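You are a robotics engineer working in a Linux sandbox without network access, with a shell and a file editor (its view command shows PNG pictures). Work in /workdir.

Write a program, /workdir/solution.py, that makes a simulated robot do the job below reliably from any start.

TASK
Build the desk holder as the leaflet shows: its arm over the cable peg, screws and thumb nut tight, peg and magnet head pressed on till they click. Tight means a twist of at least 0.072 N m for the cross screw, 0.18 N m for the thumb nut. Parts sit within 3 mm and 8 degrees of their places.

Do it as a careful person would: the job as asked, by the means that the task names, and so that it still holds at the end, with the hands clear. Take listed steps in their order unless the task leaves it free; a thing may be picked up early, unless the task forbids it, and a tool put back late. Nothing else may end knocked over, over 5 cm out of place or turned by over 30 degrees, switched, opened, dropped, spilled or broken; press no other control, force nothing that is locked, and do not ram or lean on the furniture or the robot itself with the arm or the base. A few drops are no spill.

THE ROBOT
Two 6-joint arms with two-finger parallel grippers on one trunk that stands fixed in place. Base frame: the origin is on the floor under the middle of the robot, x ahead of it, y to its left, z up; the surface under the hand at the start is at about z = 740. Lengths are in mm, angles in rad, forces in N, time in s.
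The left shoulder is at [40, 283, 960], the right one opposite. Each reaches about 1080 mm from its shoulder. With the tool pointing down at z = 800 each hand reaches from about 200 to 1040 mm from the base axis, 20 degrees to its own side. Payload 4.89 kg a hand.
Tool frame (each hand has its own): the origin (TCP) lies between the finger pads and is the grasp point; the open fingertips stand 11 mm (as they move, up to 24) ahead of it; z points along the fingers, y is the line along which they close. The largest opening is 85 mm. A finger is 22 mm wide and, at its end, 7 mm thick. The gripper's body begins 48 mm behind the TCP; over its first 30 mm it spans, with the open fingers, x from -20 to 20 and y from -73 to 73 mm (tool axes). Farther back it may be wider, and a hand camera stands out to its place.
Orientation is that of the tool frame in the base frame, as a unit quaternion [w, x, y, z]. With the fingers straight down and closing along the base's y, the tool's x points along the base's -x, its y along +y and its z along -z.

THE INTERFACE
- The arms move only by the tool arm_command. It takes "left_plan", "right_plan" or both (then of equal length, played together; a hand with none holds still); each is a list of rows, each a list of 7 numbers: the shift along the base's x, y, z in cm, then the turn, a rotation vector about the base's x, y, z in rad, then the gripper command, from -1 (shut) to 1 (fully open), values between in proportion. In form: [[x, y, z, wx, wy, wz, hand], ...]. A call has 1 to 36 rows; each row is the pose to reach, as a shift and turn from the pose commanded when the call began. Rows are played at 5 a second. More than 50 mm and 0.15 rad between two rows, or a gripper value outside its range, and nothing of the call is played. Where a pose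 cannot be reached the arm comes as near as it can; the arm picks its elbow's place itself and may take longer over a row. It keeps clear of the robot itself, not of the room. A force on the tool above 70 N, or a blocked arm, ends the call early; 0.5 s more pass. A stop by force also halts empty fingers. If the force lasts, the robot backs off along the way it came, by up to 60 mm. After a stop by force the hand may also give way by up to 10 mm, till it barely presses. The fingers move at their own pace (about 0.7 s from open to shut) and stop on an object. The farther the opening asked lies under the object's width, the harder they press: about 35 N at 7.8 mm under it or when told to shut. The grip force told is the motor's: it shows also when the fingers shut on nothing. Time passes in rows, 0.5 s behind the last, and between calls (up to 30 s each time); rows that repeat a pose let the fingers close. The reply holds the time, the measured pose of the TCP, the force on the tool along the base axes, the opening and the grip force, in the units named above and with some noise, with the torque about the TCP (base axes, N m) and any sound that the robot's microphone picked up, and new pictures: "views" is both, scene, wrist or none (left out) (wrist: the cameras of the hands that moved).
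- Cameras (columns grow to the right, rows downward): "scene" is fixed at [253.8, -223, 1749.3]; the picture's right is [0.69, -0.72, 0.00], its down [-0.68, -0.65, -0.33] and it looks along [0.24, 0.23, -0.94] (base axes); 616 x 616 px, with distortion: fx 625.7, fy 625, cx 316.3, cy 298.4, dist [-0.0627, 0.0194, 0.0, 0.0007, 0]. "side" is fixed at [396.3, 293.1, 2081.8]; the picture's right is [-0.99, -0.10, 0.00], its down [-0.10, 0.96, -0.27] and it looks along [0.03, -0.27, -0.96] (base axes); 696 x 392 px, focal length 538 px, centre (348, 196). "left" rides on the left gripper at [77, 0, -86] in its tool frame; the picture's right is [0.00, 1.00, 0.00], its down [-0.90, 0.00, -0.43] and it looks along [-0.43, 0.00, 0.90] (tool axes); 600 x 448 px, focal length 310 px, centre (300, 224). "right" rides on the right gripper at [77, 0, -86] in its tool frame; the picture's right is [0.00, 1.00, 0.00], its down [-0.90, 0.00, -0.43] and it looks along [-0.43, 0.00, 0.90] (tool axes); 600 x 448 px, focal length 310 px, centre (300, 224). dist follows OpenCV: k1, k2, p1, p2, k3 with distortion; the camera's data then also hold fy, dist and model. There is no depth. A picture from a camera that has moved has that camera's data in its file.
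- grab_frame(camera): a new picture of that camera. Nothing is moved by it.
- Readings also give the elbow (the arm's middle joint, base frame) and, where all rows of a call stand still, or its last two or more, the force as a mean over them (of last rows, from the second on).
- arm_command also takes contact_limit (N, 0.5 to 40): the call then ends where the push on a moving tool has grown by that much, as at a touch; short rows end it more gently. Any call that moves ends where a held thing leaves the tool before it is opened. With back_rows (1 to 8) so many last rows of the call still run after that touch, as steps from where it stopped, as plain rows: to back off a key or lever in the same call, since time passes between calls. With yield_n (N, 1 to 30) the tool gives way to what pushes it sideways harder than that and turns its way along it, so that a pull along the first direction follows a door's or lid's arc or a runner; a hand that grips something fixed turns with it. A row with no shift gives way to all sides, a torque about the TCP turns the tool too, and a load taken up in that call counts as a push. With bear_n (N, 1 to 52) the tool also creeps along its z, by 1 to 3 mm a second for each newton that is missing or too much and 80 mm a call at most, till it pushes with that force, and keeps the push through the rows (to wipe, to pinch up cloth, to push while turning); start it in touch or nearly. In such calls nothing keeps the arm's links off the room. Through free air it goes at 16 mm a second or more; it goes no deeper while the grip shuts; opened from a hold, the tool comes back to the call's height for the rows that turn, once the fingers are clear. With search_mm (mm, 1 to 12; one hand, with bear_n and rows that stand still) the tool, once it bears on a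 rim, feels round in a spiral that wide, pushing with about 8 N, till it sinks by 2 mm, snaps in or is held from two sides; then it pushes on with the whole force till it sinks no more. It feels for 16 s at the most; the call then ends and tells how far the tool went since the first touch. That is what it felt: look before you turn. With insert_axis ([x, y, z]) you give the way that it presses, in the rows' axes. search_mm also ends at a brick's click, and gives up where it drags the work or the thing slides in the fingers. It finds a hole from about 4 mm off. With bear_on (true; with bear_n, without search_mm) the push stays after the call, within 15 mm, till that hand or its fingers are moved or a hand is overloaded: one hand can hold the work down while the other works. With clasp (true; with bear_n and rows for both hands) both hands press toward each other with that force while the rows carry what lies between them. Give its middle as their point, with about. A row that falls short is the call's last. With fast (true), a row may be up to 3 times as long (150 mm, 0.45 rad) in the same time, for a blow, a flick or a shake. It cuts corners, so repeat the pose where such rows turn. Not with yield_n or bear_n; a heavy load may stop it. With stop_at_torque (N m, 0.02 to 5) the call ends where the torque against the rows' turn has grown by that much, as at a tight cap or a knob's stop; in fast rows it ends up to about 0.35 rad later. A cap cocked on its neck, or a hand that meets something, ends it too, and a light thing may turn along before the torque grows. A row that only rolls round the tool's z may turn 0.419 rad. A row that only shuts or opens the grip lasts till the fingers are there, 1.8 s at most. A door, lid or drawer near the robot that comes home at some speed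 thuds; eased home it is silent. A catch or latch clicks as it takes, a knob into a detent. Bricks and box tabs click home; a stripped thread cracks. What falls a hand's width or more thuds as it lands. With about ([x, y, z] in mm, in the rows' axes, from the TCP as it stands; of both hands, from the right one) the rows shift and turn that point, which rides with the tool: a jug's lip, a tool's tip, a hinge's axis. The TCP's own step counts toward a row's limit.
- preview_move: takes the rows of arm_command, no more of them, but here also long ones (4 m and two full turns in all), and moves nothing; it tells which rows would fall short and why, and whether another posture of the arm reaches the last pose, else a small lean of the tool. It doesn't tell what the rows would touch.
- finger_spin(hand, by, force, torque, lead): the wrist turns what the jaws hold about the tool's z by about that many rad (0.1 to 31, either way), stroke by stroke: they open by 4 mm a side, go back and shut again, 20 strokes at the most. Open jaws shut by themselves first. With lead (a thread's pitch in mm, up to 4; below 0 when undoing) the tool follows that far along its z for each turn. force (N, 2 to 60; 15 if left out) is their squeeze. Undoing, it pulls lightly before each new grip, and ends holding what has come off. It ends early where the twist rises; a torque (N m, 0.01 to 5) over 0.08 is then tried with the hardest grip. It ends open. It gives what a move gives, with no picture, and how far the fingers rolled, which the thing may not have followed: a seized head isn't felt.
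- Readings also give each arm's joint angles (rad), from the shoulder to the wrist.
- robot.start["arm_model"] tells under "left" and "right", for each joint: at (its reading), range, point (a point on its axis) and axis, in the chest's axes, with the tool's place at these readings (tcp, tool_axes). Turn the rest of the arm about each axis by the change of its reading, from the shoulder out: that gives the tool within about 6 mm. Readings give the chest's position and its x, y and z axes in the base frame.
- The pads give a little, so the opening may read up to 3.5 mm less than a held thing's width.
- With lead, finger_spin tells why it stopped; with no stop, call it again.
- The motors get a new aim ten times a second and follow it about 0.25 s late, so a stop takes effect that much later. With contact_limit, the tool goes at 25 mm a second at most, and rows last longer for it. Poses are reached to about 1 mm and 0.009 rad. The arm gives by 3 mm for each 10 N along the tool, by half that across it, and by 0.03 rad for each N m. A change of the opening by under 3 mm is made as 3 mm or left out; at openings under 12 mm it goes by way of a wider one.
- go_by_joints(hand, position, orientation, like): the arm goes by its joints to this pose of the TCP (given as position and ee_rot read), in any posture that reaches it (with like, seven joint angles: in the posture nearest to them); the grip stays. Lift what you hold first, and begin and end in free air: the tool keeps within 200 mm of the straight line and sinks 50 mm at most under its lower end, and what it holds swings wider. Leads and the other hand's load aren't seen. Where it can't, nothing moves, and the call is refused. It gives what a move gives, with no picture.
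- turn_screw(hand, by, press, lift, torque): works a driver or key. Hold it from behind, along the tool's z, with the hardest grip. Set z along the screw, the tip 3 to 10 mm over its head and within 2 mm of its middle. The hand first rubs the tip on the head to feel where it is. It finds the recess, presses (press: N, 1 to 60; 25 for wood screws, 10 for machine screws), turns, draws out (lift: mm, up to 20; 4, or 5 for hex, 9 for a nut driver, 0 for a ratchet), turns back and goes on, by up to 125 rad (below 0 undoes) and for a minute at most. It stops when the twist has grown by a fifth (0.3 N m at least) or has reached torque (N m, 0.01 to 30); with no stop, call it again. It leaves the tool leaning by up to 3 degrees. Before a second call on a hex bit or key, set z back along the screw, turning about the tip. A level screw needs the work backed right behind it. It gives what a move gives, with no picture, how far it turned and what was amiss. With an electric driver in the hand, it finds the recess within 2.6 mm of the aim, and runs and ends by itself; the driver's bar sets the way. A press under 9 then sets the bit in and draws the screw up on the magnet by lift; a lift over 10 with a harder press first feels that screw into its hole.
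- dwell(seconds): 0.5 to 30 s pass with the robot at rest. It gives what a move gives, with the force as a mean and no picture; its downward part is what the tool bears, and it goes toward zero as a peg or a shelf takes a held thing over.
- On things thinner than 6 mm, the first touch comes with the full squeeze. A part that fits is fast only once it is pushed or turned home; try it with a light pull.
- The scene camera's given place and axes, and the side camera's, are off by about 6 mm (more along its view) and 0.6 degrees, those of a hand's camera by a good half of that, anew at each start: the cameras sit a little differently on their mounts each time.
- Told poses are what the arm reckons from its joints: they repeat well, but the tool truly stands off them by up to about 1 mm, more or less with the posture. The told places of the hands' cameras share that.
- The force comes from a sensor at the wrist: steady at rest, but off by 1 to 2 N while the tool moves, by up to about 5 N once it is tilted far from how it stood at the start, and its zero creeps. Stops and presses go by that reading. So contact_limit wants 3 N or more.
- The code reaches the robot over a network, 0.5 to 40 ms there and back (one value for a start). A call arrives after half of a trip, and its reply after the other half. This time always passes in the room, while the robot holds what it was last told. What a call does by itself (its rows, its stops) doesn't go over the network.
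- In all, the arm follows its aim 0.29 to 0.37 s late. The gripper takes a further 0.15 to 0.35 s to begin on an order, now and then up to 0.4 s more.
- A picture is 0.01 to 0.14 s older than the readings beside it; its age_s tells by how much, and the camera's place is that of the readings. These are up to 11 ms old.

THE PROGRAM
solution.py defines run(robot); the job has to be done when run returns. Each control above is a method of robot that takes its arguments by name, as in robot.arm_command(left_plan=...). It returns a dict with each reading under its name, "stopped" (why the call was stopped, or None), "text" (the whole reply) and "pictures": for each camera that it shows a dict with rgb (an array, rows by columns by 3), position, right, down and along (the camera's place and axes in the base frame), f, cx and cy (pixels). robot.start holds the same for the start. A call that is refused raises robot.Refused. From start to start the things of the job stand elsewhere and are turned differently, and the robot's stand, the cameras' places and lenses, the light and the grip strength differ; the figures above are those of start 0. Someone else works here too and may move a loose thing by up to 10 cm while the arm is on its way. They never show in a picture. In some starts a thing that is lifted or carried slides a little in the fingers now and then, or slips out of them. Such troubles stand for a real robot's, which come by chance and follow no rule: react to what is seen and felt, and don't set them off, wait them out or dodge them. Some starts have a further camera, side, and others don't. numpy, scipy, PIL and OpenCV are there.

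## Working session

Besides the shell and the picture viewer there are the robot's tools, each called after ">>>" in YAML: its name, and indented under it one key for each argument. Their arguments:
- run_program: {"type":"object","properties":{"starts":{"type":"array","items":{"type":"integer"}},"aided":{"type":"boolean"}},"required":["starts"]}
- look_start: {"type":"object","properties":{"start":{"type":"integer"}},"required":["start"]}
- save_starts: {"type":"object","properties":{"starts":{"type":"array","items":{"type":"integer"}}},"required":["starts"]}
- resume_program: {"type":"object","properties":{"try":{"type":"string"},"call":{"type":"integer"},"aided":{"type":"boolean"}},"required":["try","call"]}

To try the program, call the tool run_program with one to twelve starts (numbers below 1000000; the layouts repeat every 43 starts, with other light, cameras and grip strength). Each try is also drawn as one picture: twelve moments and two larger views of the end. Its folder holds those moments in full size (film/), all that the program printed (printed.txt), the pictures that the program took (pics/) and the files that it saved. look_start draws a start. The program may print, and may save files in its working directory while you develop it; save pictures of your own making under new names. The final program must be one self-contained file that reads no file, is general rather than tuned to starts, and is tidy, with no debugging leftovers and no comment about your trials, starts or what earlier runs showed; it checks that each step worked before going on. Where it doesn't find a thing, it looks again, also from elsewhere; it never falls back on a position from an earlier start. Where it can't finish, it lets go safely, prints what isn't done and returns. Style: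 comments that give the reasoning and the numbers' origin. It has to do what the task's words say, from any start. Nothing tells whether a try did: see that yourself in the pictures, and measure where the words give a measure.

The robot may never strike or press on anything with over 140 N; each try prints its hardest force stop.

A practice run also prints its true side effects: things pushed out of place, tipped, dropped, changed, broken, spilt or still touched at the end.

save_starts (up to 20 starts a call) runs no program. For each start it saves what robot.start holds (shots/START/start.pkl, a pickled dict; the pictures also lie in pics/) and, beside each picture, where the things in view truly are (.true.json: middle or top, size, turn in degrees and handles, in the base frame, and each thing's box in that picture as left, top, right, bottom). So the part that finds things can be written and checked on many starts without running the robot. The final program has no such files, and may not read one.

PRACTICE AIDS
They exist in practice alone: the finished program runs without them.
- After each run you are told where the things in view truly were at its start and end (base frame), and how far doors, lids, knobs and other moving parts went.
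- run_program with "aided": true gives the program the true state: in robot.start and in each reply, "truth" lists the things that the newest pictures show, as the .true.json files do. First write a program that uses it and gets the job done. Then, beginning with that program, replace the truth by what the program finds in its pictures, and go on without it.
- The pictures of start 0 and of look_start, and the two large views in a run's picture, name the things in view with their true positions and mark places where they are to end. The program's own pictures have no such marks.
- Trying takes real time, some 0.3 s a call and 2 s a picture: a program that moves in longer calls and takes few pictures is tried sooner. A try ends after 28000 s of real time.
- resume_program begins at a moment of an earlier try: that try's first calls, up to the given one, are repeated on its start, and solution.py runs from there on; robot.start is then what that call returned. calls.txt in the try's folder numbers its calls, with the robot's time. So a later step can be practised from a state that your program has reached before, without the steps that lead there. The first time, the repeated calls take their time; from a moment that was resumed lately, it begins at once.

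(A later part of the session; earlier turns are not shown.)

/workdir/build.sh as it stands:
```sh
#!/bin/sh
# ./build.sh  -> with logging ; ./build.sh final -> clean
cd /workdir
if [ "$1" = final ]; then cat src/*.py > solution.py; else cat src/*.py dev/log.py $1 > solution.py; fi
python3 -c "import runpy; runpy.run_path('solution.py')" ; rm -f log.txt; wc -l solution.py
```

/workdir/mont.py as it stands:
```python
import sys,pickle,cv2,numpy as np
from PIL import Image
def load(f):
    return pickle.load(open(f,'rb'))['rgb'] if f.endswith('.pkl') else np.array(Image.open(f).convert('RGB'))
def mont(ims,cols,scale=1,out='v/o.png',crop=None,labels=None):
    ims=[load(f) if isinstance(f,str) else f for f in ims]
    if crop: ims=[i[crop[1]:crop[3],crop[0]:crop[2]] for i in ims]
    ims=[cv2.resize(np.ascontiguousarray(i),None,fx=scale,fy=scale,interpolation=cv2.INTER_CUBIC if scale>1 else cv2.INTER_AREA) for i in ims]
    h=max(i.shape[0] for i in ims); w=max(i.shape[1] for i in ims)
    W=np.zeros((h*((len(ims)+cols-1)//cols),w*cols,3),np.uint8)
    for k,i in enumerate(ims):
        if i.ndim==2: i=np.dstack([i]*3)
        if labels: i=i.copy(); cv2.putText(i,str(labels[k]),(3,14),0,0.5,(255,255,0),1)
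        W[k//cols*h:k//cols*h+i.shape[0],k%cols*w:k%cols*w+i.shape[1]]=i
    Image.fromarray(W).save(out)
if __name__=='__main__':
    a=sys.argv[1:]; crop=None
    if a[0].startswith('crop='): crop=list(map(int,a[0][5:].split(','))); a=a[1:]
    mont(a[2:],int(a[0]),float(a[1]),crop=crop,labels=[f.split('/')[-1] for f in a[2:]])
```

```bash
cd /workdir; cat src/f_job.py
```

```text
# ---------------------------------------------------------------- the job

# The task asks for 0.072 and 0.18 N m.  These are well above that and above the sensor's noise of 0.015 N m.
SCREW_TORQUE, NUT_TORQUE = 0.15, 0.3
PULL = 1.5              # N: more than any part weighs, less than it takes to tip the base
SCREW_TRAVEL = 4.0      # from sitting on its thread to tight
# A part counts as placed within this; the task allows 3 mm and 8 degrees, the rest is for the error of measuring.
NEAR, UPRIGHT = 2.2, 6.0


class Job(Bench):
    """The leaflet's steps."""

    def __init__(self, robot):
        base = Part("base", BASE, None, BASE_IN_NEST, entry=0, lean=0, pose=BASE_IN_NEST)
        self.peg = Part("cable peg", PEG, base, shift(-28, 0, 2), entry=7, lean=60, loose=7)
        self.column = column = Part("column", COLUMN, base, shift(25, 0, 9), entry=3, lean=20)
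        self.screws = [Part("screw", SCREW, column, shift(0, y, -1), entry=6, lean=60, drop=2.5,
                            home=shift(-20, tube, 12), socket=10) for y, tube in ((29, 120), (-29, 170))]
        self.driver = Part("screwdriver", DRIVER, self.screws[0], shift(0, 0, 14), entry=0, lean=0,
                           home=shift(19.5, 255, 0), socket=70)
        self.cover = Part("foot cover", COVER, column, turn(Z, 90), entry=126, lean=35)
        self.arm = Part("arm", ARM, column, shift(0, 0, 105), entry=21, lean=25, home=shift(100.5, -130, 8))
        self.washer = Part("washer", WASHER, column, shift(0, 0, 115), entry=11, lean=25, drop=1.5,
                           home=shift(-40, -130, 8))
        self.nut = Part("thumb nut", NUT, column, shift(0, 0, 119), entry=7, lean=0, loose=6)
        self.head = Part("magnet head", HEAD, self.arm, shift(-53, 0, 17), entry=9, lean=20, loose=6)
        super().__init__(robot, base, [self.peg, column, *self.screws, self.driver, self.cover, self.arm, self.washer,
                                       self.nut, self.head])
        self.grasp = None       # the plan by which the load is held
        self.unloaded = None    # what the hand felt when it last touched nothing

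    def steps(self):
        return [("finding the parts", self.get_ready),
                ("pressing in the cable peg", lambda: self.press_on(self.peg)),
                ("setting the column in its pocket", lambda: self.set_on(self.column)),
                ("setting the first screw in", lambda: self.set_on(self.column, self.screws[0])),
                ("setting the second screw in", lambda: self.set_on(self.screws[1])),
                ("tightening the screws", self.tighten_screws),
                ("sliding the foot cover on", lambda: self.set_on(self.cover)),
                ("setting the arm on", lambda: self.set_on(self.arm)),
                ("setting the washer on", lambda: self.set_on(self.washer)),
                ("screwing the thumb nut tight", self.screw_nut_on),
                ("pressing on the magnet head", lambda: self.press_on(self.head))]

    def attempt(self, name, step):
        for _ in range(10):
            try:
                self.let_go()
                return step()
            except (Retry, self.hand.robot.Refused) as reason:
                print(f"Starting over with {name}: {reason}")
        raise GiveUp("it failed each time")

    def withdraw(self):
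        """Leaves what is held and takes the hand away, or at least up."""
        try:
            self.attempt("taking the hand away", self.park)
        except GiveUp:
            self.hand.move(raised(self.hand.tool, 60), step=5, contact_limit=8)

    # ------------------------------------------------------------ taking and leaving parts

    def fetch(self, part):
        """Takes the part in a grip that suits its seat, setting it down in between if need be."""
        for regrips in range(5):
            found = self.locate(part)
            if not (plan := self.plan_fitting(part) or not regrips and self.plan_clearing(part)):
                part.misses.append(part.pose)
                self.nudge(part)
                raise Retry(f"there is no room to grip the {part.name}")
            self.pick(part, plan, found.share)
            if self.grasp.final:
                return
            self.set_down()
        raise Retry(f"the {part.name} would not stand upright")

    def nudge(self, part):
        """Pushes the part toward open space with the shut fingertips; so high up that it tips over if on edge."""
        skin, others, pushes = apply(part.pose, part.shape.skin), self.solids(part), []
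        low, top = np.percentile(skin[:, 2], (0, 100))
        point = np.r_[apply(part.pose, part.shape.middle)[:2], max(top - 6, low + 1.5)]
        for bearing, spin, lean in itertools.product(range(0, 360, 20), range(0, 360, 90), (0, -20, 20)):
            way, tool = turn(Z, bearing)[:3, 0], turn(Z, bearing + spin) @ turn(Y, lean) @ DOWN
            fingers = apply(tool, gripper_skin(0)[0])
            front = (fingers[fingers[:, 2] < fingers[:, 2].min() + 8] @ way).max()
            back = ((skin - point) @ way)[np.abs((skin - point) @ np.cross(Z, way)) < 15].min()
            start = shift(point - fingers[:, 2].min() * Z + way * (back - front - 3)) @ tool
            end = shift(28 * way) @ start
            gaps = [distances(others, skin + run * way + 2 * Z).min() for run in (0, 5, 15, 25)]
            if (min(gaps[1:]) > min(gaps[0], 0) and gaps[-1] > 0
                    and all(min(self.room(self.hand, pose, 0, others)) > 0 for pose in (start, end))):
                ahead = (point + 40 * way)[None]
                space = distances(FIXTURES + self.things(part), ahead, 60)[0] - distances([PALLET], ahead, 100)[0]
                pushes.append((abs(lean) / 4 - space + 200 * (way @ part.pose[:3, 2]), raised(start, 25), end))
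        over = self.go_to_one_of([push[:2] for push in pushes], 0, 3)
        self.hand.move(raised(over, -25), next(end for _, pose, end in pushes if pose is over), step=3, contact_limit=6)
        self.hand.move(raised(self.hand.tool, 25))

    def pick(self, part, plan, share):
        """Checks from just above that the part is still there, then grips and lifts it."""
        hand, shape = plan.hand, part.shape
        tool = plan.pose @ plan.hold
        hover = apply(plan.pose, shape.skin)[:, 2].max() - apply(tool, gripper_skin(round(plan.opening))[0])[:, 2].min()
        hand.jaw = plan.opening
        self.travel(raised(tool, max(hover, 6) + 14))
        play = 0.15 if part.socket and part.is_home else 1.5
        found = fit(shape, plan.pose, [self.look()], self.solids(part), (play, play, 0, 0, 0, 0.02 * bool(shape.symmetry)))
        if found.share < 0.5 * share:
            raise Retry(f"the {part.name} is no longer where it was")
        part.pose, tool, self.unloaded = found.pose, found.pose @ plan.hold, hand.feel()
        if stop := hand.move(raised(tool, 10), contact_limit=6) or hand.home_in(tool, 10, 20 * Z, contact_limit=6):
            raise Retry(stop)
        hand.set_jaw(0)
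        if not -plan.grip.give < hand.opening - plan.grip.width < 2.5 + 2 * shape.slop:
            hand.set_jaw(plan.opening)
            part.misses.append(part.pose)
            raise Retry(f"the fingers missed the {part.name}")
        # The pads centre the part between them; along them it keeps whatever the hand was off by.
        self.held = shift((inv(hand.tool) @ tool)[:3, 3] * (1, 0, 1)) @ inv(plan.hold)
        self.load, self.grasp, part.fitted = part, plan, False
        self.draw_out()
        self.check_load()
        if shape in (COLUMN, DRIVER):       # long enough to stay behind while the fingers slide up along them
            self.look_at_load()

    def draw_out(self):
        """Lifts the held part gently off the bench, or clear of the socket or seat that it is in."""
        hand, part = self.hand, self.load
        start, pose = hand.tool, hand.tool @ self.held
        if norm((pose - part.place)[:3, 3]) < min(part.entry + 2, 12):
            if part is self.nut:
                self.spin(-1)
                hand.set_jaw(0)
            # The base stands loose in its nest, so a part that has caught in its seat would carry it off.
            hand.move(raised(hand.tool, 4), step=2)
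            if (hand.feel() - self.unloaded)[0] < -PULL:
                hand.move(start, step=2)
                self.release()
                raise Retry(f"the {part.name} has already caught in its seat")
        rise = 20
        for place, depth in ((part.home, part.socket), (part.place, part.entry)):
            if place is not None and norm((pose - place)[:2, 3]) < 10:
                rise = max(rise, place[2, 3] + depth + 12 - pose[2, 3])
        if stop := hand.move(raised(hand.tool, rise), step=4, contact_limit=8):
            raise Retry(stop)

    def check_hold(self, view):
        """Measures how the part sits in the fingers: its weight may have made it slide, swivel or lag in a turn."""
        shape, grip = self.load.shape, self.grasp.grip
        guess = view.tool @ self.held
        pads = shift(apply(guess, grip.point))      # y along the jaws, z as nearly up as their faces allow
        across = unit(np.cross(view.tool[:3, 1], Z))
        pads[:3, :3] = np.c_[across, view.tool[:3, 1], np.cross(across, view.tool[:3, 1])]
        may_spin = bool(shape.symmetry and not grip.flat)
        lopsided = abs(apply(inv(pads) @ guess, shape.balance)[0]) > 4
        play = 0.05 if shape in (SCREW, DRIVER) else 0.3        # their outlines tell less than the grip itself did
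        found = fit(shape, guess, [view], (), (play, 0.15, play, 0.003, play / 60, 0.02 * may_spin), 3, pads)
        # Each further kind of change must explain the picture clearly better.  A screw is seen end on and held
        # by so little that it falls before a slide would show.
        slides = [0, 3, 6, 9, *range(13, 50 if shape in (COLUMN, DRIVER) else 14, 4)]
        kinds = (slides, [0], 0.14), (slides[:5], range(-24, 25, 8), 0.08 if lopsided else 0.2)
        for slides, swivels, margin in () if shape is SCREW else kinds:
            spread = (0.5, 0.15, 1.5, 0.003, 0.05 if len(swivels) > 1 else 0.005, 0.04 * may_spin)
            changes = itertools.product(slides, swivels, (-7, 0, 7) if may_spin else [0])
            other = max((fit(shape, pads @ shift(0, 0, -slide) @ turn(Y, swivel) @ inv(pads) @ guess @ turn(Z, spin),
                             [view], (), spread, 5, pads) for slide, swivel, spin in changes), key=Fit.rank)
            if other.share > found.share + margin:
                found = other
        self.held = inv(view.tool) @ found.pose
        return found

    def check_load(self):
        if self.hand.opening < self.grasp.grip.width - self.grasp.grip.give - 1.5:
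            raise Retry(f"the {self.load.name} slipped")

    def look_at_load(self):
        """Takes a picture of the held part and makes sure that the grip is still fit for the goal."""
        self.check_load()
        before, view = self.held, self.look()
        self.check_hold(view)
        if (moved := norm((self.held - before)[:3, 3])) > 2.5:
            tips, rest = self.room(self.hand, self.grasp.goal @ inv(self.held), self.grasp.opening, self.solids())
            # The column's pocket is too shallow to be told from its rim, once the grip is known less exactly.
            if rest < -1 or self.grasp.final and (tips < -1 or moved > 11 or self.load is self.column):
                raise Retry(f"the {self.load.name} has shifted in the fingers")
        return view

    def hover(self, pose):
        """Brings the held part to this pose near its goal and looks at both.  Returns the view."""
        for _ in range(3):
            held = self.held
            self.travel(pose @ inv(held))
            view = self.look_at_load()
            if norm((self.held - held)[:3, 3]) < 2.5:
                break
        self.unloaded = self.hand.feel()
        return view

    def bring_over(self, height, aside=(0, 0)):
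        """Brings the held part exactly this far over its goal, which follows the part that it goes on."""
        grasp, host = self.grasp, self.load.host
        view = self.hover(raised(grasp.goal, height + 12))
        if grasp.final:
            on_host = inv(host.pose) @ grasp.goal
            self.track(host, [view])
            grasp.goal = host.pose @ on_host
        self.hand.home_in(shift(*aside, height) @ grasp.goal @ inv(self.held), 12, self.held[:3, 3], contact_limit=4)

    def height(self):
        """How far the held part is above its goal."""
        return (self.hand.tool @ self.held - self.grasp.goal)[2, 3]

    def lower(self, past):
        """Lowers the held part till it touches, at most this far past its goal.  Returns its height."""
        hand, depth = self.hand, self.height() + past
        if hand.move(raised(inv(hand.camera.pallet) @ hand.aim, -depth), step=1.2 if depth < 30 else 2.5, contact_limit=4):
            self.check_load()
            hand.press(4, rows=5)
        return self.height()

    def insert(self, entry, loose=0.0):
        """Lowers the held part in or onto its goal, feeling around wherever it lands on a rim."""
        past = 0 if self.grasp.final and self.load.drop else 1.5
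        due = loose + min(0.4 * entry, 1.7)     # heights are felt to about 1.2 mm
        for tries in range(3):
            if tries:
                self.draw_out()
            self.bring_over(entry + 2)
            before, height, caught = np.inf, self.lower(past), True
            while caught and due < height < before - 1:
                self.hand.press(9, rows=3, search_mm=4)
                caught = "it sank" in self.hand.reply["text"]
                self.check_load()
                before, height = height, self.lower(past)
                caught = caught or height < before - 2
            # A part that is caught from all sides but seems high may have slid down unseen; a look will tell.
            if caught and height <= (loose + min(0.6 * entry, 6) if tries else due):
                return
        raise Retry(f"the {self.load.name} would not go in")

    def tap_in(self, entry, asides):
        """Sets a long part in, trying these offsets in turn.  Dragged over the rim, it would swivel in the pads."""
        for aside in asides:
            self.bring_over(entry + (2 if self.load is self.column else 6), aside)
            if self.lower(past=1.5) < max(entry / 2, entry - 15):
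                return
            self.draw_out()
        raise Retry(f"the {self.load.name} would not go in")

    def release(self):
        """Opens the fingers and lifts them clear of the part."""
        hand, part = self.hand, self.load
        part.pose, self.load = hand.tool @ self.held, None
        hand.set_jaw(self.grasp.opening)
        tips = apply(hand.tool, gripper_skin(round(hand.opening))[0])
        hand.move(raised(hand.tool, apply(part.pose, part.shape.skin)[:, 2].max() - tips[:, 2].min() + 12), step=8)

    def set_down(self):
        """Leaves the held part at its goal: in its socket, or on the mat."""
        if not (self.load.socket and self.grasp.goal[2, 2] > 0.99):
            self.bring_over(6)
            self.lower(past=8)
        elif self.load is self.driver:
            # The bore takes the tip from 2.5 mm off.  A swivel in the pads moves it across the line between them.
            across = unit(np.cross((self.grasp.goal @ inv(self.held))[:3, 1], Z))[:2]
            self.tap_in(self.load.socket, np.outer((0, -4, 4, -8, 8, -12, 12), across))
        else:
            self.insert(self.load.socket)
        self.release()

    def let_go(self):
        """After a failure: sets down what is still held, as it is turned, or notes that it is lost."""
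        hand, part, grasp = self.hand, self.load, self.grasp
        if part is None:
            return
        hand.stay(4)
        taken_from, part.pose = part.pose, hand.tool @ self.held
        if hand.opening < 2:
            below = raised(part.pose, -apply(part.pose, part.shape.skin)[:, 2].min())
            part.pose, self.load = next(filter(part.is_over, (taken_from, part.place)), below), None
            return
        grasp.grip = replace(grasp.grip, width=min(grasp.grip.width, hand.opening + 2))     # it may hang by an end
        grasp.failures += 1
        if grasp.failures > 3:      # there seems to be no way to a better place
            hand.move(raised(hand.tool, TABLE_Z - hand.tool[2, 3]), step=3, contact_limit=4)
            self.release()
        else:
            grasp.goal, grasp.final = self.refuge(), False
            self.draw_out()
            self.set_down()

    def refuge(self):
        """A pose in which the held part can be left without tilting it: in its socket, or at a free place."""
        hand, part = self.hand, self.load
        if part.socket and degrees_between(part.pose[:3, 2], Z) < 30:
            places, pose = [part.home], swing(part.pose[:3, 2], Z) @ shift(-part.pose[:3, 3]) @ part.pose
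        else:
            places, pose = map(shift, self.free_places(part, 6)), part.shape.grounded(part.pose)
        solids = self.solids()

        def cost(tool):
            room = min(self.room(hand, tool, self.grasp.opening, solids)[1], 8)
            return self.effort(hand, tool) - 5 * room + norm((tool - hand.tool)[:2, 3]) / 100

        tools = [place @ turn(Z, spin) @ pose @ inv(self.held) for place in places for spin in range(0, 360, 30)]
        tools.sort(key=cost)
        return next((tool for tool in tools if hand.reaches([raised(tool, 130), tool])), tools[0]) @ self.held

    # ------------------------------------------------------------ fitting parts

    def track(self, host, views):
        """Measures where the base is in its nest and where the host is on it, as the arm reckons them here."""
        load = self.load.shape.at(views[0].tool @ self.held) if self.load else []
        found = fit(BASE, self.base.pose, views, self.things() + load, (0.7, 0.7, 0, 0, 0, 0.01))
        if found.share > 0.3:
            motion = found.pose @ inv(self.base.pose)
            for part in [self.base] + [part for part in self.parts if part.fitted]:
                part.pose = motion @ part.pose
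        if host.shape in (COLUMN, ARM):
            play = (0.2, 0.2, 0, 0, 0, 0.03 if host.shape is ARM else 0.003)
            found = fit(host.shape, host.pose, views, self.things(host) + load, play, frame=host.pose)
            if found.share > 0.3:
                host.pose = found.pose

    def measure(self, part):
        """How far the part stands above its seat, by two pictures; inf unless it is upright and straight over it."""
        if not part.is_over(part.place):
            return np.inf
        shape = part.shape
        views = self.views_of(apply(part.pose, shape.middle))
        self.track(part.host, views)
        seat, solids = part.place, self.solids(part)

        def best(offsets, spread):
            return max((fit(shape, shift(offset) @ seat, views, solids, spread) for offset in offsets), key=Fit.rank)

        on_axis = best(grid([0], [0], (-4, 0, 3, 6)), (0.2, 0.2, 1, 0.005, 0.005, 0.05))
        anywhere = best(grid((-3, 0, 3), (-3, 0, 3), (-3, 1, 5)), (2, 2, 3, 0.03, 0.03, 0.05))
        found = anywhere if anywhere.share > on_axis.share + 0.06 else on_axis
        off = apply(inv(seat) @ found.pose, shape.middle) - shape.middle
        askew = np.degrees(norm(rotation_vector(inv(seat) @ found.pose)[:3 if shape.symmetry else 2]))
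        part.fitted = found.share > 0.35 and norm(off[:2]) < NEAR and askew < UPRIGHT
        if not part.fitted:
            return np.inf
        part.pose = fit(shape, raised(seat, off[2] * (abs(off[2]) > NEAR)), views, solids, (0.5, 0.5, 0, 0, 0, 0.03),
                        frame=seat).pose
        return off[2]

    def put_on(self, part):
        self.fetch(part)
        if part is self.column:     # its pocket has 0.8 mm of play each way
            self.tap_in(part.entry, [(0, 0), (-0.6, 0), (0.6, 0), (0, -0.6), (0, 0.6)])
        else:
            self.insert(part.entry - part.drop, part.loose)

    def set_on(self, *parts):
        """Sets each of these parts on its seat, unless it is seen to be there."""
        for part in parts:
            if self.measure(part) > NEAR:
                self.put_on(part)
                self.release()
                if self.measure(part) > NEAR:
                    raise Retry(f"the {part.name} is not on its seat")

    def press_on(self, part):
        """Sets the part on and presses it till it clicks: in the grip, or else with the shut fingertips."""
        if (height := self.measure(part)) == np.inf:
            self.put_on(part)
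            # A leaning hand only starts it in its seat: under more force it would swivel in the pads.
            straight = degrees_between(self.hand.tool[:3, 2], -Z) < 15
            part.tight = self.click(22 if straight else 10, search_mm=4) or straight and self.click(36)
            self.release()
            height = self.measure(part)
        if part.fitted and (height > NEAR or not part.tight):
            top = apply(part.pose, (0, 0, part.shape.size[2] + finger_reach(0)))
            over = self.go_to_one_of([(0, shift(top + 20 * Z) @ spin @ DOWN) for spin in part.shape.spins], 0, 12)
            self.hand.move(raised(over, -24), step=3, contact_limit=4)
            part.tight = self.click(25) or self.click(52) or part.tight
            self.hand.move(over)
            height = self.measure(part)
        if height > NEAR:
            raise Retry(f"the {part.name} did not go home")

    def click(self, force, **options):
        """Presses with this force; tells whether something clicked."""
        self.hand.press(force, rows=8, **options)
        clicked = "snap" in str(self.hand.reply.get("heard"))
        self.hand.press(force, rows=4)
        return clicked or "snap" in str(self.hand.reply.get("heard"))

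    def tighten_screws(self):
        driver = self.driver
        for screw in self.screws:
            if not screw.tight:
                self.tighten(screw)
        if self.load is None and not driver.is_home:
            self.fetch(driver)
        if self.load:
            self.grasp.goal, self.grasp.final = driver.home, False
            self.set_down()
        self.locate(driver)
        if not driver.is_home:
            raise Retry("the screwdriver is not in its holder")
        for screw in self.screws:
            screw.tight = self.measure(screw) < NEAR - SCREW_TRAVEL
        if not all(screw.tight for screw in self.screws):
            raise Retry("a screw is not down on the flange")

    def tighten(self, screw):
        self.driver.host = screw
        if self.load is None:
            self.fetch(self.driver)
        hand, stop = self.hand, True
        for _ in range(10):
            if stop:
                self.aim_driver()
            else:
                hand.move(raised(hand.tool, 3))
            self.unloaded = hand.feel()
            stop = hand.skill("turn_screw", by=60, press=10, lift=4, torque=SCREW_TORQUE)
            self.check_load()
            screw.tight = "twist" in str(stop)
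            if stop:
                self.free_bit()
            if screw.tight:
                return
        raise Retry("the screw would not get tight")

    def aim_driver(self):
        """Finds the driver's tip against a plain part of the base, then brings it 5 mm over the screw."""
        goal = self.grasp.goal
        goal[:3, 3] = self.driver.place[:3, 3]
        slant = apply(goal @ inv(self.held), self.hand.camera.told_mount[:3, 3]) - goal[:3, 3]
        backdrop = apply(self.base.pose, (-5, 20 * np.sign(goal[1, 3]), 9))
        view = self.hover(shift(backdrop + slant * 32 / slant[2] - goal[:3, 3]) @ goal)
        tip, pads = self.held[:3, 3], apply(self.held, self.grasp.grip.point)
        offset = find_tip(view, apply(view.tool, tip)) or 0
        self.held = shift(pads) @ swing(unit(tip - pads), unit(tip + offset * X - pads)) @ shift(-pads) @ self.held
        if abs(self.held[0, 3]) > 4.5:
            raise Retry("the screwdriver has swivelled in the fingers")
        self.bring_over(5)

    def free_bit(self):
        """Draws the bit out by feel.  Under the last twist it is wedged and would lift the base from its nest."""
        hand, lifted = self.hand, 0
        for _ in range(30):
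            push, twist = hand.feel() - self.unloaded
            tip = (hand.tool @ self.held)[:3, 3]
            rise = -2 if push < -PULL else 0 if abs(twist) > 0.035 else 2
            back = np.clip(-twist / 3, -0.04, 0.04)
            hand.move(turned_about(tip, (0, 0, rise, 0, 0, back)) @ inv(hand.camera.pallet) @ hand.aim)
            lifted += rise
            if lifted >= 10:
                return self.draw_out()
        raise GiveUp("the screwdriver is stuck in the screw")

    def screw_nut_on(self):
        self.put_on(self.nut)
        stop = self.spin(1)
        self.release()
        if self.measure(self.nut) > NEAR or "torque asked for" not in str(stop):
            raise Retry("the thumb nut is not tight on the washer")

    def spin(self, sense):
        """Spins the held nut on (1) or off (-1) its thread, an M6 of 1 mm pitch.  Returns why that ended."""
        for _ in range(5):
            if stop := self.hand.skill("finger_spin", by=20 * sense, force=15, lead=sense,
                                       torque=NUT_TORQUE if sense > 0 else 2 * NUT_TORQUE):
                return stop
        return None


def run(robot):
    job = Job(robot)
    steps = job.steps()
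    try:
        while steps:
            job.attempt(*steps[0])
            steps.pop(0)
        print("The desk holder is built.")
    except GiveUp as reason:
        print(f"Stopped at {steps[0][0]}: {reason}.  Not done: {', '.join(name for name, _ in steps)}.")
    job.withdraw()
```

```bash
cd /workdir; ./build.sh final; cat dev/log.py dev/drops.py; cat dev/lib.py; cat dev/cyc.py
```

```text
1921 solution.py


# ======== dev logging ========
import pickle as _pk, time as _time, traceback as _tb
_LOG=open('log.txt','w'); _S={'t':0,'truth':{},'n':0}
np.set_printoptions(suppress=True,precision=2,linewidth=200)
def _log(*a): print('%5.0f'%_S['t'],*a,file=_LOG,flush=True)
def _show(T,sh=None):
    if T is None: return 'None'
    p=T[:3,3] if sh is None else apply(T,sh.middle)
    return '(%.1f %.1f %.1f t%.1f y%.1f)'%(*p,degrees_between(T[:3,2],Z),np.degrees(np.arctan2(T[1,0],T[0,0])))
def _att(T):
    a=np.degrees(attitude(T)); return '[%.0f %.0f %.0f lean %.0f %.0f spin %.0f]'%(*T[:3,3],*a)
def _f(x):
    if isinstance(x,Fit): return 'fit%s s%.2f m%d'%(_show(x.pose),x.share,x.merit)
    if isinstance(x,Plan): return 'plan %s pick%s put%s open%d grip%s/%s final=%d'%(x.hand.name,_att(x.pose@x.hold),_att(x.goal@x.hold),x.opening,np.round(x.grip.point),'%.1f w%.1f a%.1f'%(x.grip.past,x.grip.width,apply(inv(x.hold),x.grip.point)[0]),x.final)
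    if isinstance(x,Part): return x.name
    if isinstance(x,View): return 'v%d'%x.n
    if isinstance(x,np.ndarray) and x.shape==(4,4): return _show(x)
    if isinstance(x,(list,tuple)): return '['+' '.join(map(_f,x))+']'
    if isinstance(x,float): return '%.2f'%x
    return '' if callable(x) else str(x)
def _wrap(cls,name,args=True,extra=None):
    f=getattr(cls,name)
    def g(self,*a,**k):
        try: r=f(self,*a,**k)
        except (Retry,GiveUp) as e: _log('!!',name,type(e).__name__,str(e)[:200],'v%d'%_S['n'],_f(_FL[-4:]) if name=='measure' else ''); raise
        _log(name,_f(a if args is True else a[:args]),'->',_f(r),extra(self) if extra else ''); return r
    setattr(cls,name,g)
class _Spy:
    def __init__(s,r): s.r=r; s.start=r.start; s.Refused=r.Refused; s.k=0
    def __getattr__(s,n):
        def f(**k):
            r=getattr(s.r,n)(**k); s.k+=1; _S['k']=s.k; _S['t']=r.get('t',_S['t']); _S['last']=r.get('truth')
            ex=[l[:330] for l in r['text'].split('\n') if not l.startswith(('left_','right_','chest','t:','every row')) and 'joints allow' not in l]
            if n=='preview_move' and ex: _log('   preview',ex[0][:130])
            elif n not in('grab_frame','preview_move','dwell') and (ex or 'bear_n' in k or n!='arm_command'):
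                h=k.get('hand') or ('left' if 'left_plan' in k else 'right')
                _log('   #%d'%s.k,n[:9],{a:b for a,b in k.items() if 'plan' not in a and n=='arm_command'},'p',r[h+'_position'],'F',r[h+'_ft_force'],'T',r[h+'_torque'][2],'w',r[h+'_gripper_width'],['touch' if 'changed by as much' in e else e.split('; the commanded')[0].replace('the right tool went since the first touch','went') for e in ex])
            return r
        return f
_take=Camera.take
def _take2(self,picture,tool,opening):
    v=_take(self,picture,tool,opening); _S['n']+=1; v.n=_S['n']; _S['seen']=_S['last']
    _pk.dump(dict(picture={**picture,'rgb':None},call=_S['k'],hand=_S['job'].hand.name,opening=opening,pallet=self.pallet,error=self.error,mount=self.told_mount,cast=self.cast,truth=_S['last'],poses=[p.pose for p in _S['job'].parts],base=_S['job'].base.pose,held=_S['job'].held,leaflet=(_S['job'].leaflet.pose,_S['job'].leaflet.half)),open('v%d.pkl'%v.n,'wb'))
    return v
Camera.take=_take2
_init=Job.__init__
def _init2(self,r): _S['job']=self; _init(self,r)
Job.__init__=_init2
_hi=Hand.home_in
def _hi2(self,target,*a,**k):
    r=_hi(self,target,*a,**k); _log('   home_in err',(self.tool-target)[:3,3],rotation_vector(self.tool@inv(target))*1e3); return r
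Hand.home_in=_hi2
_ch=Job.check_hold
def _ch2(self,view,*a,**k):
    b=self.held; r=_ch(self,view,*a,**k); _log('check_hold',_f(view),'d',(self.held-b)[:3,3],np.degrees(rotation_vector(self.held@inv(b))),_f(r)); return r
Job.check_hold=_ch2
_at=Job.attempt
def _at2(self,name,*a):
    _log('=====',name,'#%d'%_S.get('k',0),'cpu %.0f'%_time.process_time()); return _at(self,name,*a)
Job.attempt=_at2
_wrap(Bench,'calibrate',extra=lambda s:(s.hand.name,len(s.hand.camera.sightings),s.hand.camera.pallet[:3,3],s.hand.camera.unknowns[:3]))
_wrap(Bench,'survey',extra=lambda s:_show(s.leaflet.pose))
for _n,_a in (('candidates',1),('plan',1)): _wrap(Bench,_n,_a,lambda s:'v%d'%_S['n'])
_wrap(Job,'pick',1,lambda s:'v%d %s w%.1f'%(_S['n'],_show(s.load.pose),s.hand.opening))
for _n,_a in (('lower',0),('set_down',0)): _wrap(Job,_n,_a)
_fit=fit; _FL=[]
def fit(*a,**k):
    r=_fit(*a,**k); _FL.append(r); del _FL[:-40]; return r
_wrap(Job,'track',True,lambda s:_f(_FL[-2:] if _FL[-1].pose[2,3]>1 else _FL[-1:]))
_me=Job.measure
def _me2(self,p):
    n=_S['n']; r=_me(self,p)
    if _S['n']>n: F=_FL[-32:-1] if r<99 else _FL[-31:]; _log('measure [%s] -> %.2f'%(p.name,r),_f([max(F[:4],key=lambda f:f.merit),max(F[4:],key=lambda f:f.merit)]),'v%d'%_S['n'],_tr(p))
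    return r
Job.measure=_me2
def _tr(p):
    P=inv(_S['job'].hand.camera.pallet)
    return 'true'+''.join('(%.0f %.0f %.0f t%d)'%(*apply(P,t['centre']),t['tilt']) for t in _S['seen'] or [] if t['name'].endswith(p.name))
_in=Bench.inspect
def _in2(self,p,v):
    r=_in(self,p,v); _log('inspect [%s] ->'%p.name,r and 'mid%s s%.2f'%(_show(r.pose,p.shape),r.share),'v%d'%_S['n'],_tr(p)); return r
Bench.inspect=_in2
_ft=find_tip
def find_tip(v,t):
    r=_ft(v,t); _log('find_tip',_f(v),r,'held',_S['job'].held[:3,3]); return r
_wrap(Hand,'feel',0,lambda s:s.tool[:3,3])
_sk=Hand.skill
def _sk2(self,name,**k):
    r=_sk(self,name,**k); j=_S['job']
    if name=='turn_screw': _log('   screw in tool',apply(inv(self.tool),j.driver.place[:3,3]),_att(self.tool))
    return r
Hand.skill=_sk2
_print=print
def print(*a,**k):
    if 'file' not in k: _log('PRINT',*a); a=[str(x)[:110] for x in a]
    _print(*a,**k)
_run=run
def run(robot):
    try: _run(_Spy(robot))
    except Exception: _log(_tb.format_exc()); print(_tb.format_exc()[-700:])
    _log('end cpu %.0f'%_time.process_time())

_rng=np.random.default_rng(int(_time.time()*1e6)%999999)
def _drop(self,p):
    t0=_S['t']; self.attempt('fetch '+p.name,lambda:self.fetch(p)); hand=self.hand
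    _log('CYCLE',p.name,'%.0f s'%(_S['t']-t0)); p.misses.clear()
    def play(poses,**o):
        del hand.play
        k=int(_rng.integers(1,max(min(len(poses)-2,11 if _rng.random()<.7 else 99),2)))
        hand.play(poses[:k]); hand.stay(2)
        hand.set_jaw(self.grasp.grip.width+8)
        if p.shape in (COLUMN,DRIVER): hand.move(raised(hand.tool,60))
        hand.set_jaw(0); _log('INJECT',p.name,_att(hand.tool)); return 'injected'
    hand.play=play
    try: self.travel(raised(self.grasp.goal,p.entry+14)@inv(self.held))
    except Retry: hand.__dict__.pop('play',None)
    self.let_go()
_st=Job.steps
def _st2(self):
    s=_st(self); P={p.name:p for p in self.parts[::-1]}; P['screw2']=self.screws[1]
    D=lambda *names:[('drop '+n,lambda p=P[n]:_drop(self,p)) for n in names for _ in range(_N.get(n,0))]
    return s[:1]+D('cable peg')+s[1:2]+D('column')+s[2:3]+D('screw')+s[3:4]+D('screw2')+s[4:5]+D('magnet head','washer','arm','thumb nut','foot cover','screwdriver')+s[5:_END]
Job.steps=_st2
_sj=Hand.set_jaw
def _sj2(self,o):
    _sj(self,o)
    if o==0: _S['shut']=self.opening
Hand.set_jaw=_sj2
def print(*a,**k):
    if 'file' in k: return _print(*a,**k)
    _log('PRINT',*a,'shut',_S.get('shut'))
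    if 'Starting' not in a[0]: _print(a[0][:100])
import sys,glob,pickle,time; sys.path[:0]=['/workdir','/workdir/dev']
exec(''.join(open(f).read() for f in sorted(glob.glob('/workdir/src/*.py'))))
from mont import mont
np.set_printoptions(suppress=True,precision=2,linewidth=200)
def ld(f): return pickle.load(open(f,'rb'))
def tool_of(P):
    T=shift(P['tp']); T[:3,:3]=P['tR']; return T
def take(C,f):
    P=ld(f); v=C.take(P,tool_of(P),P['width']); v.P=P; return v
def over(view,items,c=None,half=60,scale=4,g=.7):
    """crop about c with outlines of (shape,pose) items"""
    c=view.project(apply(items[0][1],items[0][0].middle) if c is None else c)
    M=np.array([[scale,0,(half-c[0])*scale],[0,scale,(half-c[1])*scale]])
    im=cv2.warpAffine((255*(view.rgb/255)**g).astype(np.uint8),M,(int(2*half*scale),)*2,flags=cv2.INTER_CUBIC)
    for sh,T in items:
        for p in view.outline(sh,T)[1]: cv2.circle(im,tuple(np.rint((M@[*p,1])*8).astype(int).tolist()),7,(255,255,0),-1,cv2.LINE_AA,3)
    return im
def show(T,sh=None):
    p=T[:3,3] if sh is None else apply(T,sh.middle)
    return '(%.1f %.1f %.1f t%.0f y%.0f)'%(*p,degrees_between(T[:3,2],Z),np.degrees(np.arctan2(T[1,0],T[0,0])))
def cams11():
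    O=np.array([485,70,752.]); CC={}
    for h in('right','left'):
        C=CC[h]=Camera(); C.pallet=C.first_guess=shift(O)
        for f in sorted(glob.glob(f'runs/004_start11/cal_{h}_*.pkl')): C.learn(take(C,f))
    def get(f):
        P=ld(f); e=P['tR'].T@(P['position']-P['tp']); return take(CC['left' if e[1]>.4 else 'right'],f)
    return get
def lv(run,n):
    """view n of a logged run"""
    d=ld(f'{run}/v{n}.pkl'); C=Camera(); C.pallet,C.error,C.told_mount,C.cast=d['pallet'],d['error'],d['mount'],d['cast']
    f=sorted((f for f in glob.glob(f"{run}/pics/*.png") if '/000_' not in f),key=lambda f:int(f.split('/')[-1].split('_')[0]))[n-1]
    P=dict(d['picture']); P['rgb']=cv2.imread(f)[...,::-1]; v=View(P,C,d['opening']); v.d=d; v.n=n; return v
SH=[PEG,COLUMN,SCREW,SCREW,DRIVER,COVER,ARM,WASHER,NUT,HEAD]
def world(v,without=()):
    L=copy.copy(LEAFLET); L.pose,L.half=v.d['leaflet']
    return FLOORS+FIXTURES+ROOM+[L]+[s for i,(sh,T) in enumerate(zip(SH,v.d['poses'])) if T is not None and i not in without for s in sh.at(T)]
class Stub:
    class Refused(Exception): pass
    def __init__(s): s.start=ld(sorted(glob.glob('/workdir/shots/*/start.pkl'))[0])
    def preview_move(s,**k): return {'text':'ok'}
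def job_at(run,n):
    v=lv(run,n); j=Job(Stub())
    for h in j.hands: h.camera=v.camera; h.camera.sightings=[1]
    j.park=lambda:None
    for p,T in zip(j.parts,v.d['poses']): p.pose=T
    j.base.pose=v.d['base']; L=copy.copy(LEAFLET); L.pose,L.half=v.d['leaflet']; j.leaflet=L
    j.hand=[h for h in j.hands if h.name==v.d['hand']][0]
    j.hand.reached=j.hand.aim=v.camera.pallet@v.tool
    return j,v
def att(T):
    a=np.degrees(attitude(T)); return '[%.0f %.0f %.0f lean %.0f %.0f spin %.0f]'%(*T[:3,3],*a)
def tryplan(j,p):
    t=time.time()
    try: x=j.plan(p); print(p.name,'%.1f'%(time.time()-t),x.hand.name,att(x.pose@x.hold),att(x.goal@x.hold),x.opening,x.grip.point,x.grip.past,x.final,show(x.goal)); return x
    except AttributeError: print(p.name,'FAIL %.1f'%(time.time()-t))
def last(r): return len(glob.glob(r+'/v*.pkl'))
def tr(v,names): return [(t['name'].split()[-1],*map(int,t['centre']),int(t['yaw']),t['tilt']) for t in v.d['truth'] if any(t['name'].endswith(n) for n in names)]
import sys,glob,re
# compact story of the screw cycles
for r in sorted(glob.glob(sys.argv[1])):
    name=sys.argv[2] if len(sys.argv)>2 else 'screw'; on=False; out=[]; print('##',r)
    for l in open(r+'/log.txt'):
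        if 'INJECT' in l:
            if out: print(' '.join(out))
            on=re.search(r'INJECT %s \['%name,l); out=[l.split()[0]+':'] if on else []; continue
        if not on: continue
        if m:=re.search(r'inspect \[%s\] -> (?:mid\((\S+) (\S+) (\S+) t(\S+) y\S+ s(\S+)|None) v(\d+) true(.*)'%name,l):
            T=[tuple(map(int,x)) for x in re.findall(r'\((-?\d+) (-?\d+) (-?\d+) t(\d+)\)',m[7])]
            if m[1]:
                p=list(map(float,m.group(1,2,3))); t=min(T,key=lambda t:sum((a-b)**2 for a,b in zip(t,p)),default=None)
                e=t and sum((a-b)**2 for a,b in zip(t,p))**.5
                out.append('v%s(%.0f,%.0f,%.0f t%.0f s%s e%s%s)'%(m[6],*p,float(m[4]),m[5][1:],'%.1f'%e if t else '?',' T%d'%t[3] if t and abs(t[3]-min(float(m[4]),180-float(m[4])))>8 else ''))
            elif not out[-1].startswith('-'): out.append('-')
        elif m:=re.search(r'plan \[%s\] -> plan \w+ pick\[.*lean (\S+) (\S+) .*put\[.*lean (\S+) (\S+) .*open(\d+).*/(\S+) w(\S+) a(\S+) final=(\d)'%name,l):
            h=lambda a,b:(int(a)**2+int(b)**2)**.5
            out.append('[%.0f>%.0f w%s a%s%s]'%(h(m[1],m[2]),h(m[3],m[4]),m[7],m[8],' F'*int(m[9])))
        elif m:=re.search(r' pick \[.* w(\S+)$',l): out.append('w'+m[1])
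        elif m:=re.search(r'lower \[\] -> (\S+)',l): out.append('L%.1f'%float(m[1]))
        elif m:=re.search(r'PRINT Starting over with .*?: (.*) shut (\S+)',l):
            out.append('MISS'+m[2] if 'missed' in m[1] else '<'+re.sub(r'stopped in row.*?: |;.*|the ','',m[1])[:28]+'>')
        elif 'CYCLE' in l: out.append('OK'); print(' '.join(out)); out=[]; on=False
        elif 'PRINT Stopped' in l: out.append('STOP')
    if out: print(' '.join(out))
```

>>> run_program:
  starts: [39,12]

```text
start 39: the program ran to its end; ended at 1440 s after 639 calls; force stops 0; side effects: none; picture: runs/031_start39/film.png
truly, at the start (base frame, mm): flanged column middle [299.0, 321.0, 815.0], turned 141.0 degrees; foot cover middle [287.0, 87.0, 759.0], turned 106.0 degrees; holder arm middle [510.0, -60.0, 773.0], turned -90.0 degrees; nylon washer middle [395.0, -60.0, 762.0], turned -90.0 degrees; cross screw middle [415.0, 240.0, 771.0], turned -90.0 degrees; cross screw middle [415.0, 190.0, 771.0], turned -90.0 degrees; thumb nut middle [472.0, -156.0, 759.0], turned -56.0 degrees; magnet head middle [579.0, -207.0, 761.0], turned -28.0 degrees; cable peg middle [509.0, 189.0, 764.0], turned -52.0 degrees; cross screwdriver middle [453.0, 328.0, 854.0], turned 81.0 degrees; green-sealed box middle [548.0, 535.0, 807.0], turned -90.0 degrees; red-sealed box middle [606.0, 533.0, 807.0], turned -90.0 degrees; weighted base middle [475.0, 70.0, 758.0], turned -90.0 degrees; blue-sealed box middle [664.0, 535.0, 807.0], turned -90.0 degrees; desk holder pallet middle [435.0, 70.0, 781.0], turned -90.0 degrees; orange-sealed box middle [722.0, 533.0, 807.0], turned -90.0 degrees
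truly, at the end (base frame, mm): flanged column middle [500.0, 70.0, 824.0], turned 90.0 degrees; foot cover middle [500.0, 70.0, 768.0], turned 90.0 degrees; holder arm middle [474.0, 70.0, 879.0], turned -90.0 degrees; nylon washer middle [500.0, 69.0, 878.0], turned -90.0 degrees; thumb nut middle [500.0, 70.0, 887.0], turned -85.0 degrees; magnet head middle [448.0, 70.0, 892.0], turned -28.0 degrees; cable peg middle [447.0, 70.0, 766.0], turned -52.0 degrees; green-sealed box middle [548.0, 535.0, 807.0], turned -90.0 degrees; red-sealed box middle [606.0, 533.0, 807.0], turned -90.0 degrees; export carton right bottom flap middle [550.0, 755.0, 744.0], turned to -0.0 degrees (shut 90.0, open 0.0); cross screwdriver middle [456.0, 327.0, 854.0], turned 107.0 degrees; export carton back bottom flap middle [546.0, 785.0, 751.0], turned to 0.0 degrees (shut 90.0, open 0.0); ribbed foam stand middle [635.0, 535.0, 757.0], turned -90.0 degrees; orange-sealed box middle [722.0, 533.0, 807.0], turned -90.0 degrees
truly, parts that move: export carton right bottom flap turns from 90 (shut) to 0 (open) degrees: -0 at the start, -0 to -0 on the way, -0 at the end; export carton back bottom flap turns from 90 (shut) to 0 (open) degrees: 0 at the start, 0 to 0 on the way, 0 at the end
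The desk holder is built.

start 12: the program ran to its end; ended at 1778 s after 812 calls; force stops 0; side effects: none; picture: runs/031_start12/film.png
truly, at the start (base frame, mm): flanged column middle [372.0, -58.0, 815.0], turned 69.0 degrees; foot cover middle [308.0, 7.0, 759.0], turned -97.0 degrees; holder arm middle [510.0, -210.0, 773.0], turned -90.0 degrees; nylon washer middle [395.0, -210.0, 762.0], turned -90.0 degrees; cross screw middle [415.0, 90.0, 771.0], turned -90.0 degrees; cross screw middle [415.0, 40.0, 771.0], turned -90.0 degrees; thumb nut middle [296.0, -287.0, 759.0], turned 160.0 degrees; magnet head middle [362.0, -323.0, 761.0], turned 110.0 degrees; cable peg middle [311.0, 124.0, 764.0], turned -17.0 degrees; cross screwdriver middle [453.0, 179.0, 854.0], turned 81.0 degrees; green-sealed box middle [548.0, 385.0, 807.0], turned -90.0 degrees; red-sealed box middle [606.0, 383.0, 807.0], turned -90.0 degrees; desk holder leaflet middle [709.0, -44.0, 873.0], turned -90.0 degrees; blue-sealed box middle [664.0, 385.0, 807.0], turned -90.0 degrees; orange-sealed box middle [722.0, 383.0, 807.0], turned -90.0 degrees; weighted base middle [475.0, -80.0, 758.0], turned -90.0 degrees
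truly, at the end (base frame, mm): flanged column middle [500.0, -80.0, 824.0], turned 90.0 degrees; foot cover middle [500.0, -80.0, 768.0], turned -90.0 degrees; holder arm middle [474.0, -81.0, 879.0], turned -90.0 degrees; nylon washer middle [500.0, -81.0, 878.0], turned -102.0 degrees; thumb nut middle [500.0, -80.0, 887.0], turned 160.0 degrees; magnet head middle [448.0, -80.0, 892.0], turned 117.0 degrees; cable peg middle [447.0, -80.0, 766.0], turned -133.0 degrees; export carton back bottom flap middle [546.0, 635.0, 751.0], turned to 0.0 degrees (shut 90.0, open 0.0); green-sealed box middle [548.0, 385.0, 807.0], turned -90.0 degrees; export carton left bottom flap middle [550.0, 815.0, 748.0], turned to 0.0 degrees (shut 90.0, open 0.0); export carton back wall middle [660.0, 635.0, 751.0], turned to 178.0 degrees (shut 90.0, open 0.0); red-sealed box middle [606.0, 383.0, 807.0], turned -90.0 degrees
truly, parts that move: export carton back bottom flap turns from 90 (shut) to 0 (open) degrees: 0 at the start, 0 to 0 on the way, 0 at the end; export carton right bottom flap turns from 90 (shut) to 0 (open) degrees: -0 at the start, -0 to -0 on the way, -0 at the end; export carton left bottom flap turns from 90 (shut) to 0 (open) degrees: 0 at the start, 0 to 0 on the way, 0 at the end; export carton back wall turns from 90 (shut) to 0 (open) degrees: 178 at the start, 178 to 178 on the way, 178 at the end; export carton right wall turns from 90 (shut) to 0 (open) degrees: 2 at the start, 2 to 2 on the way, 2 at the end; export carton front bottom flap turns from 90 (shut) to 0 (open) degrees: 0 at the start, 0 to 0 on the way, 0 at the end
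Starting over with pressing in the cable peg: the cable peg is no longer where it was
Starting over with pressing in the cable peg: stopped in row 27 (left hand): the held thing left the tool; the commanded pose is now the measured one
Starting over with tightening the screws: the screwdriver has swivelled in the fingers
The desk holder is built.
```

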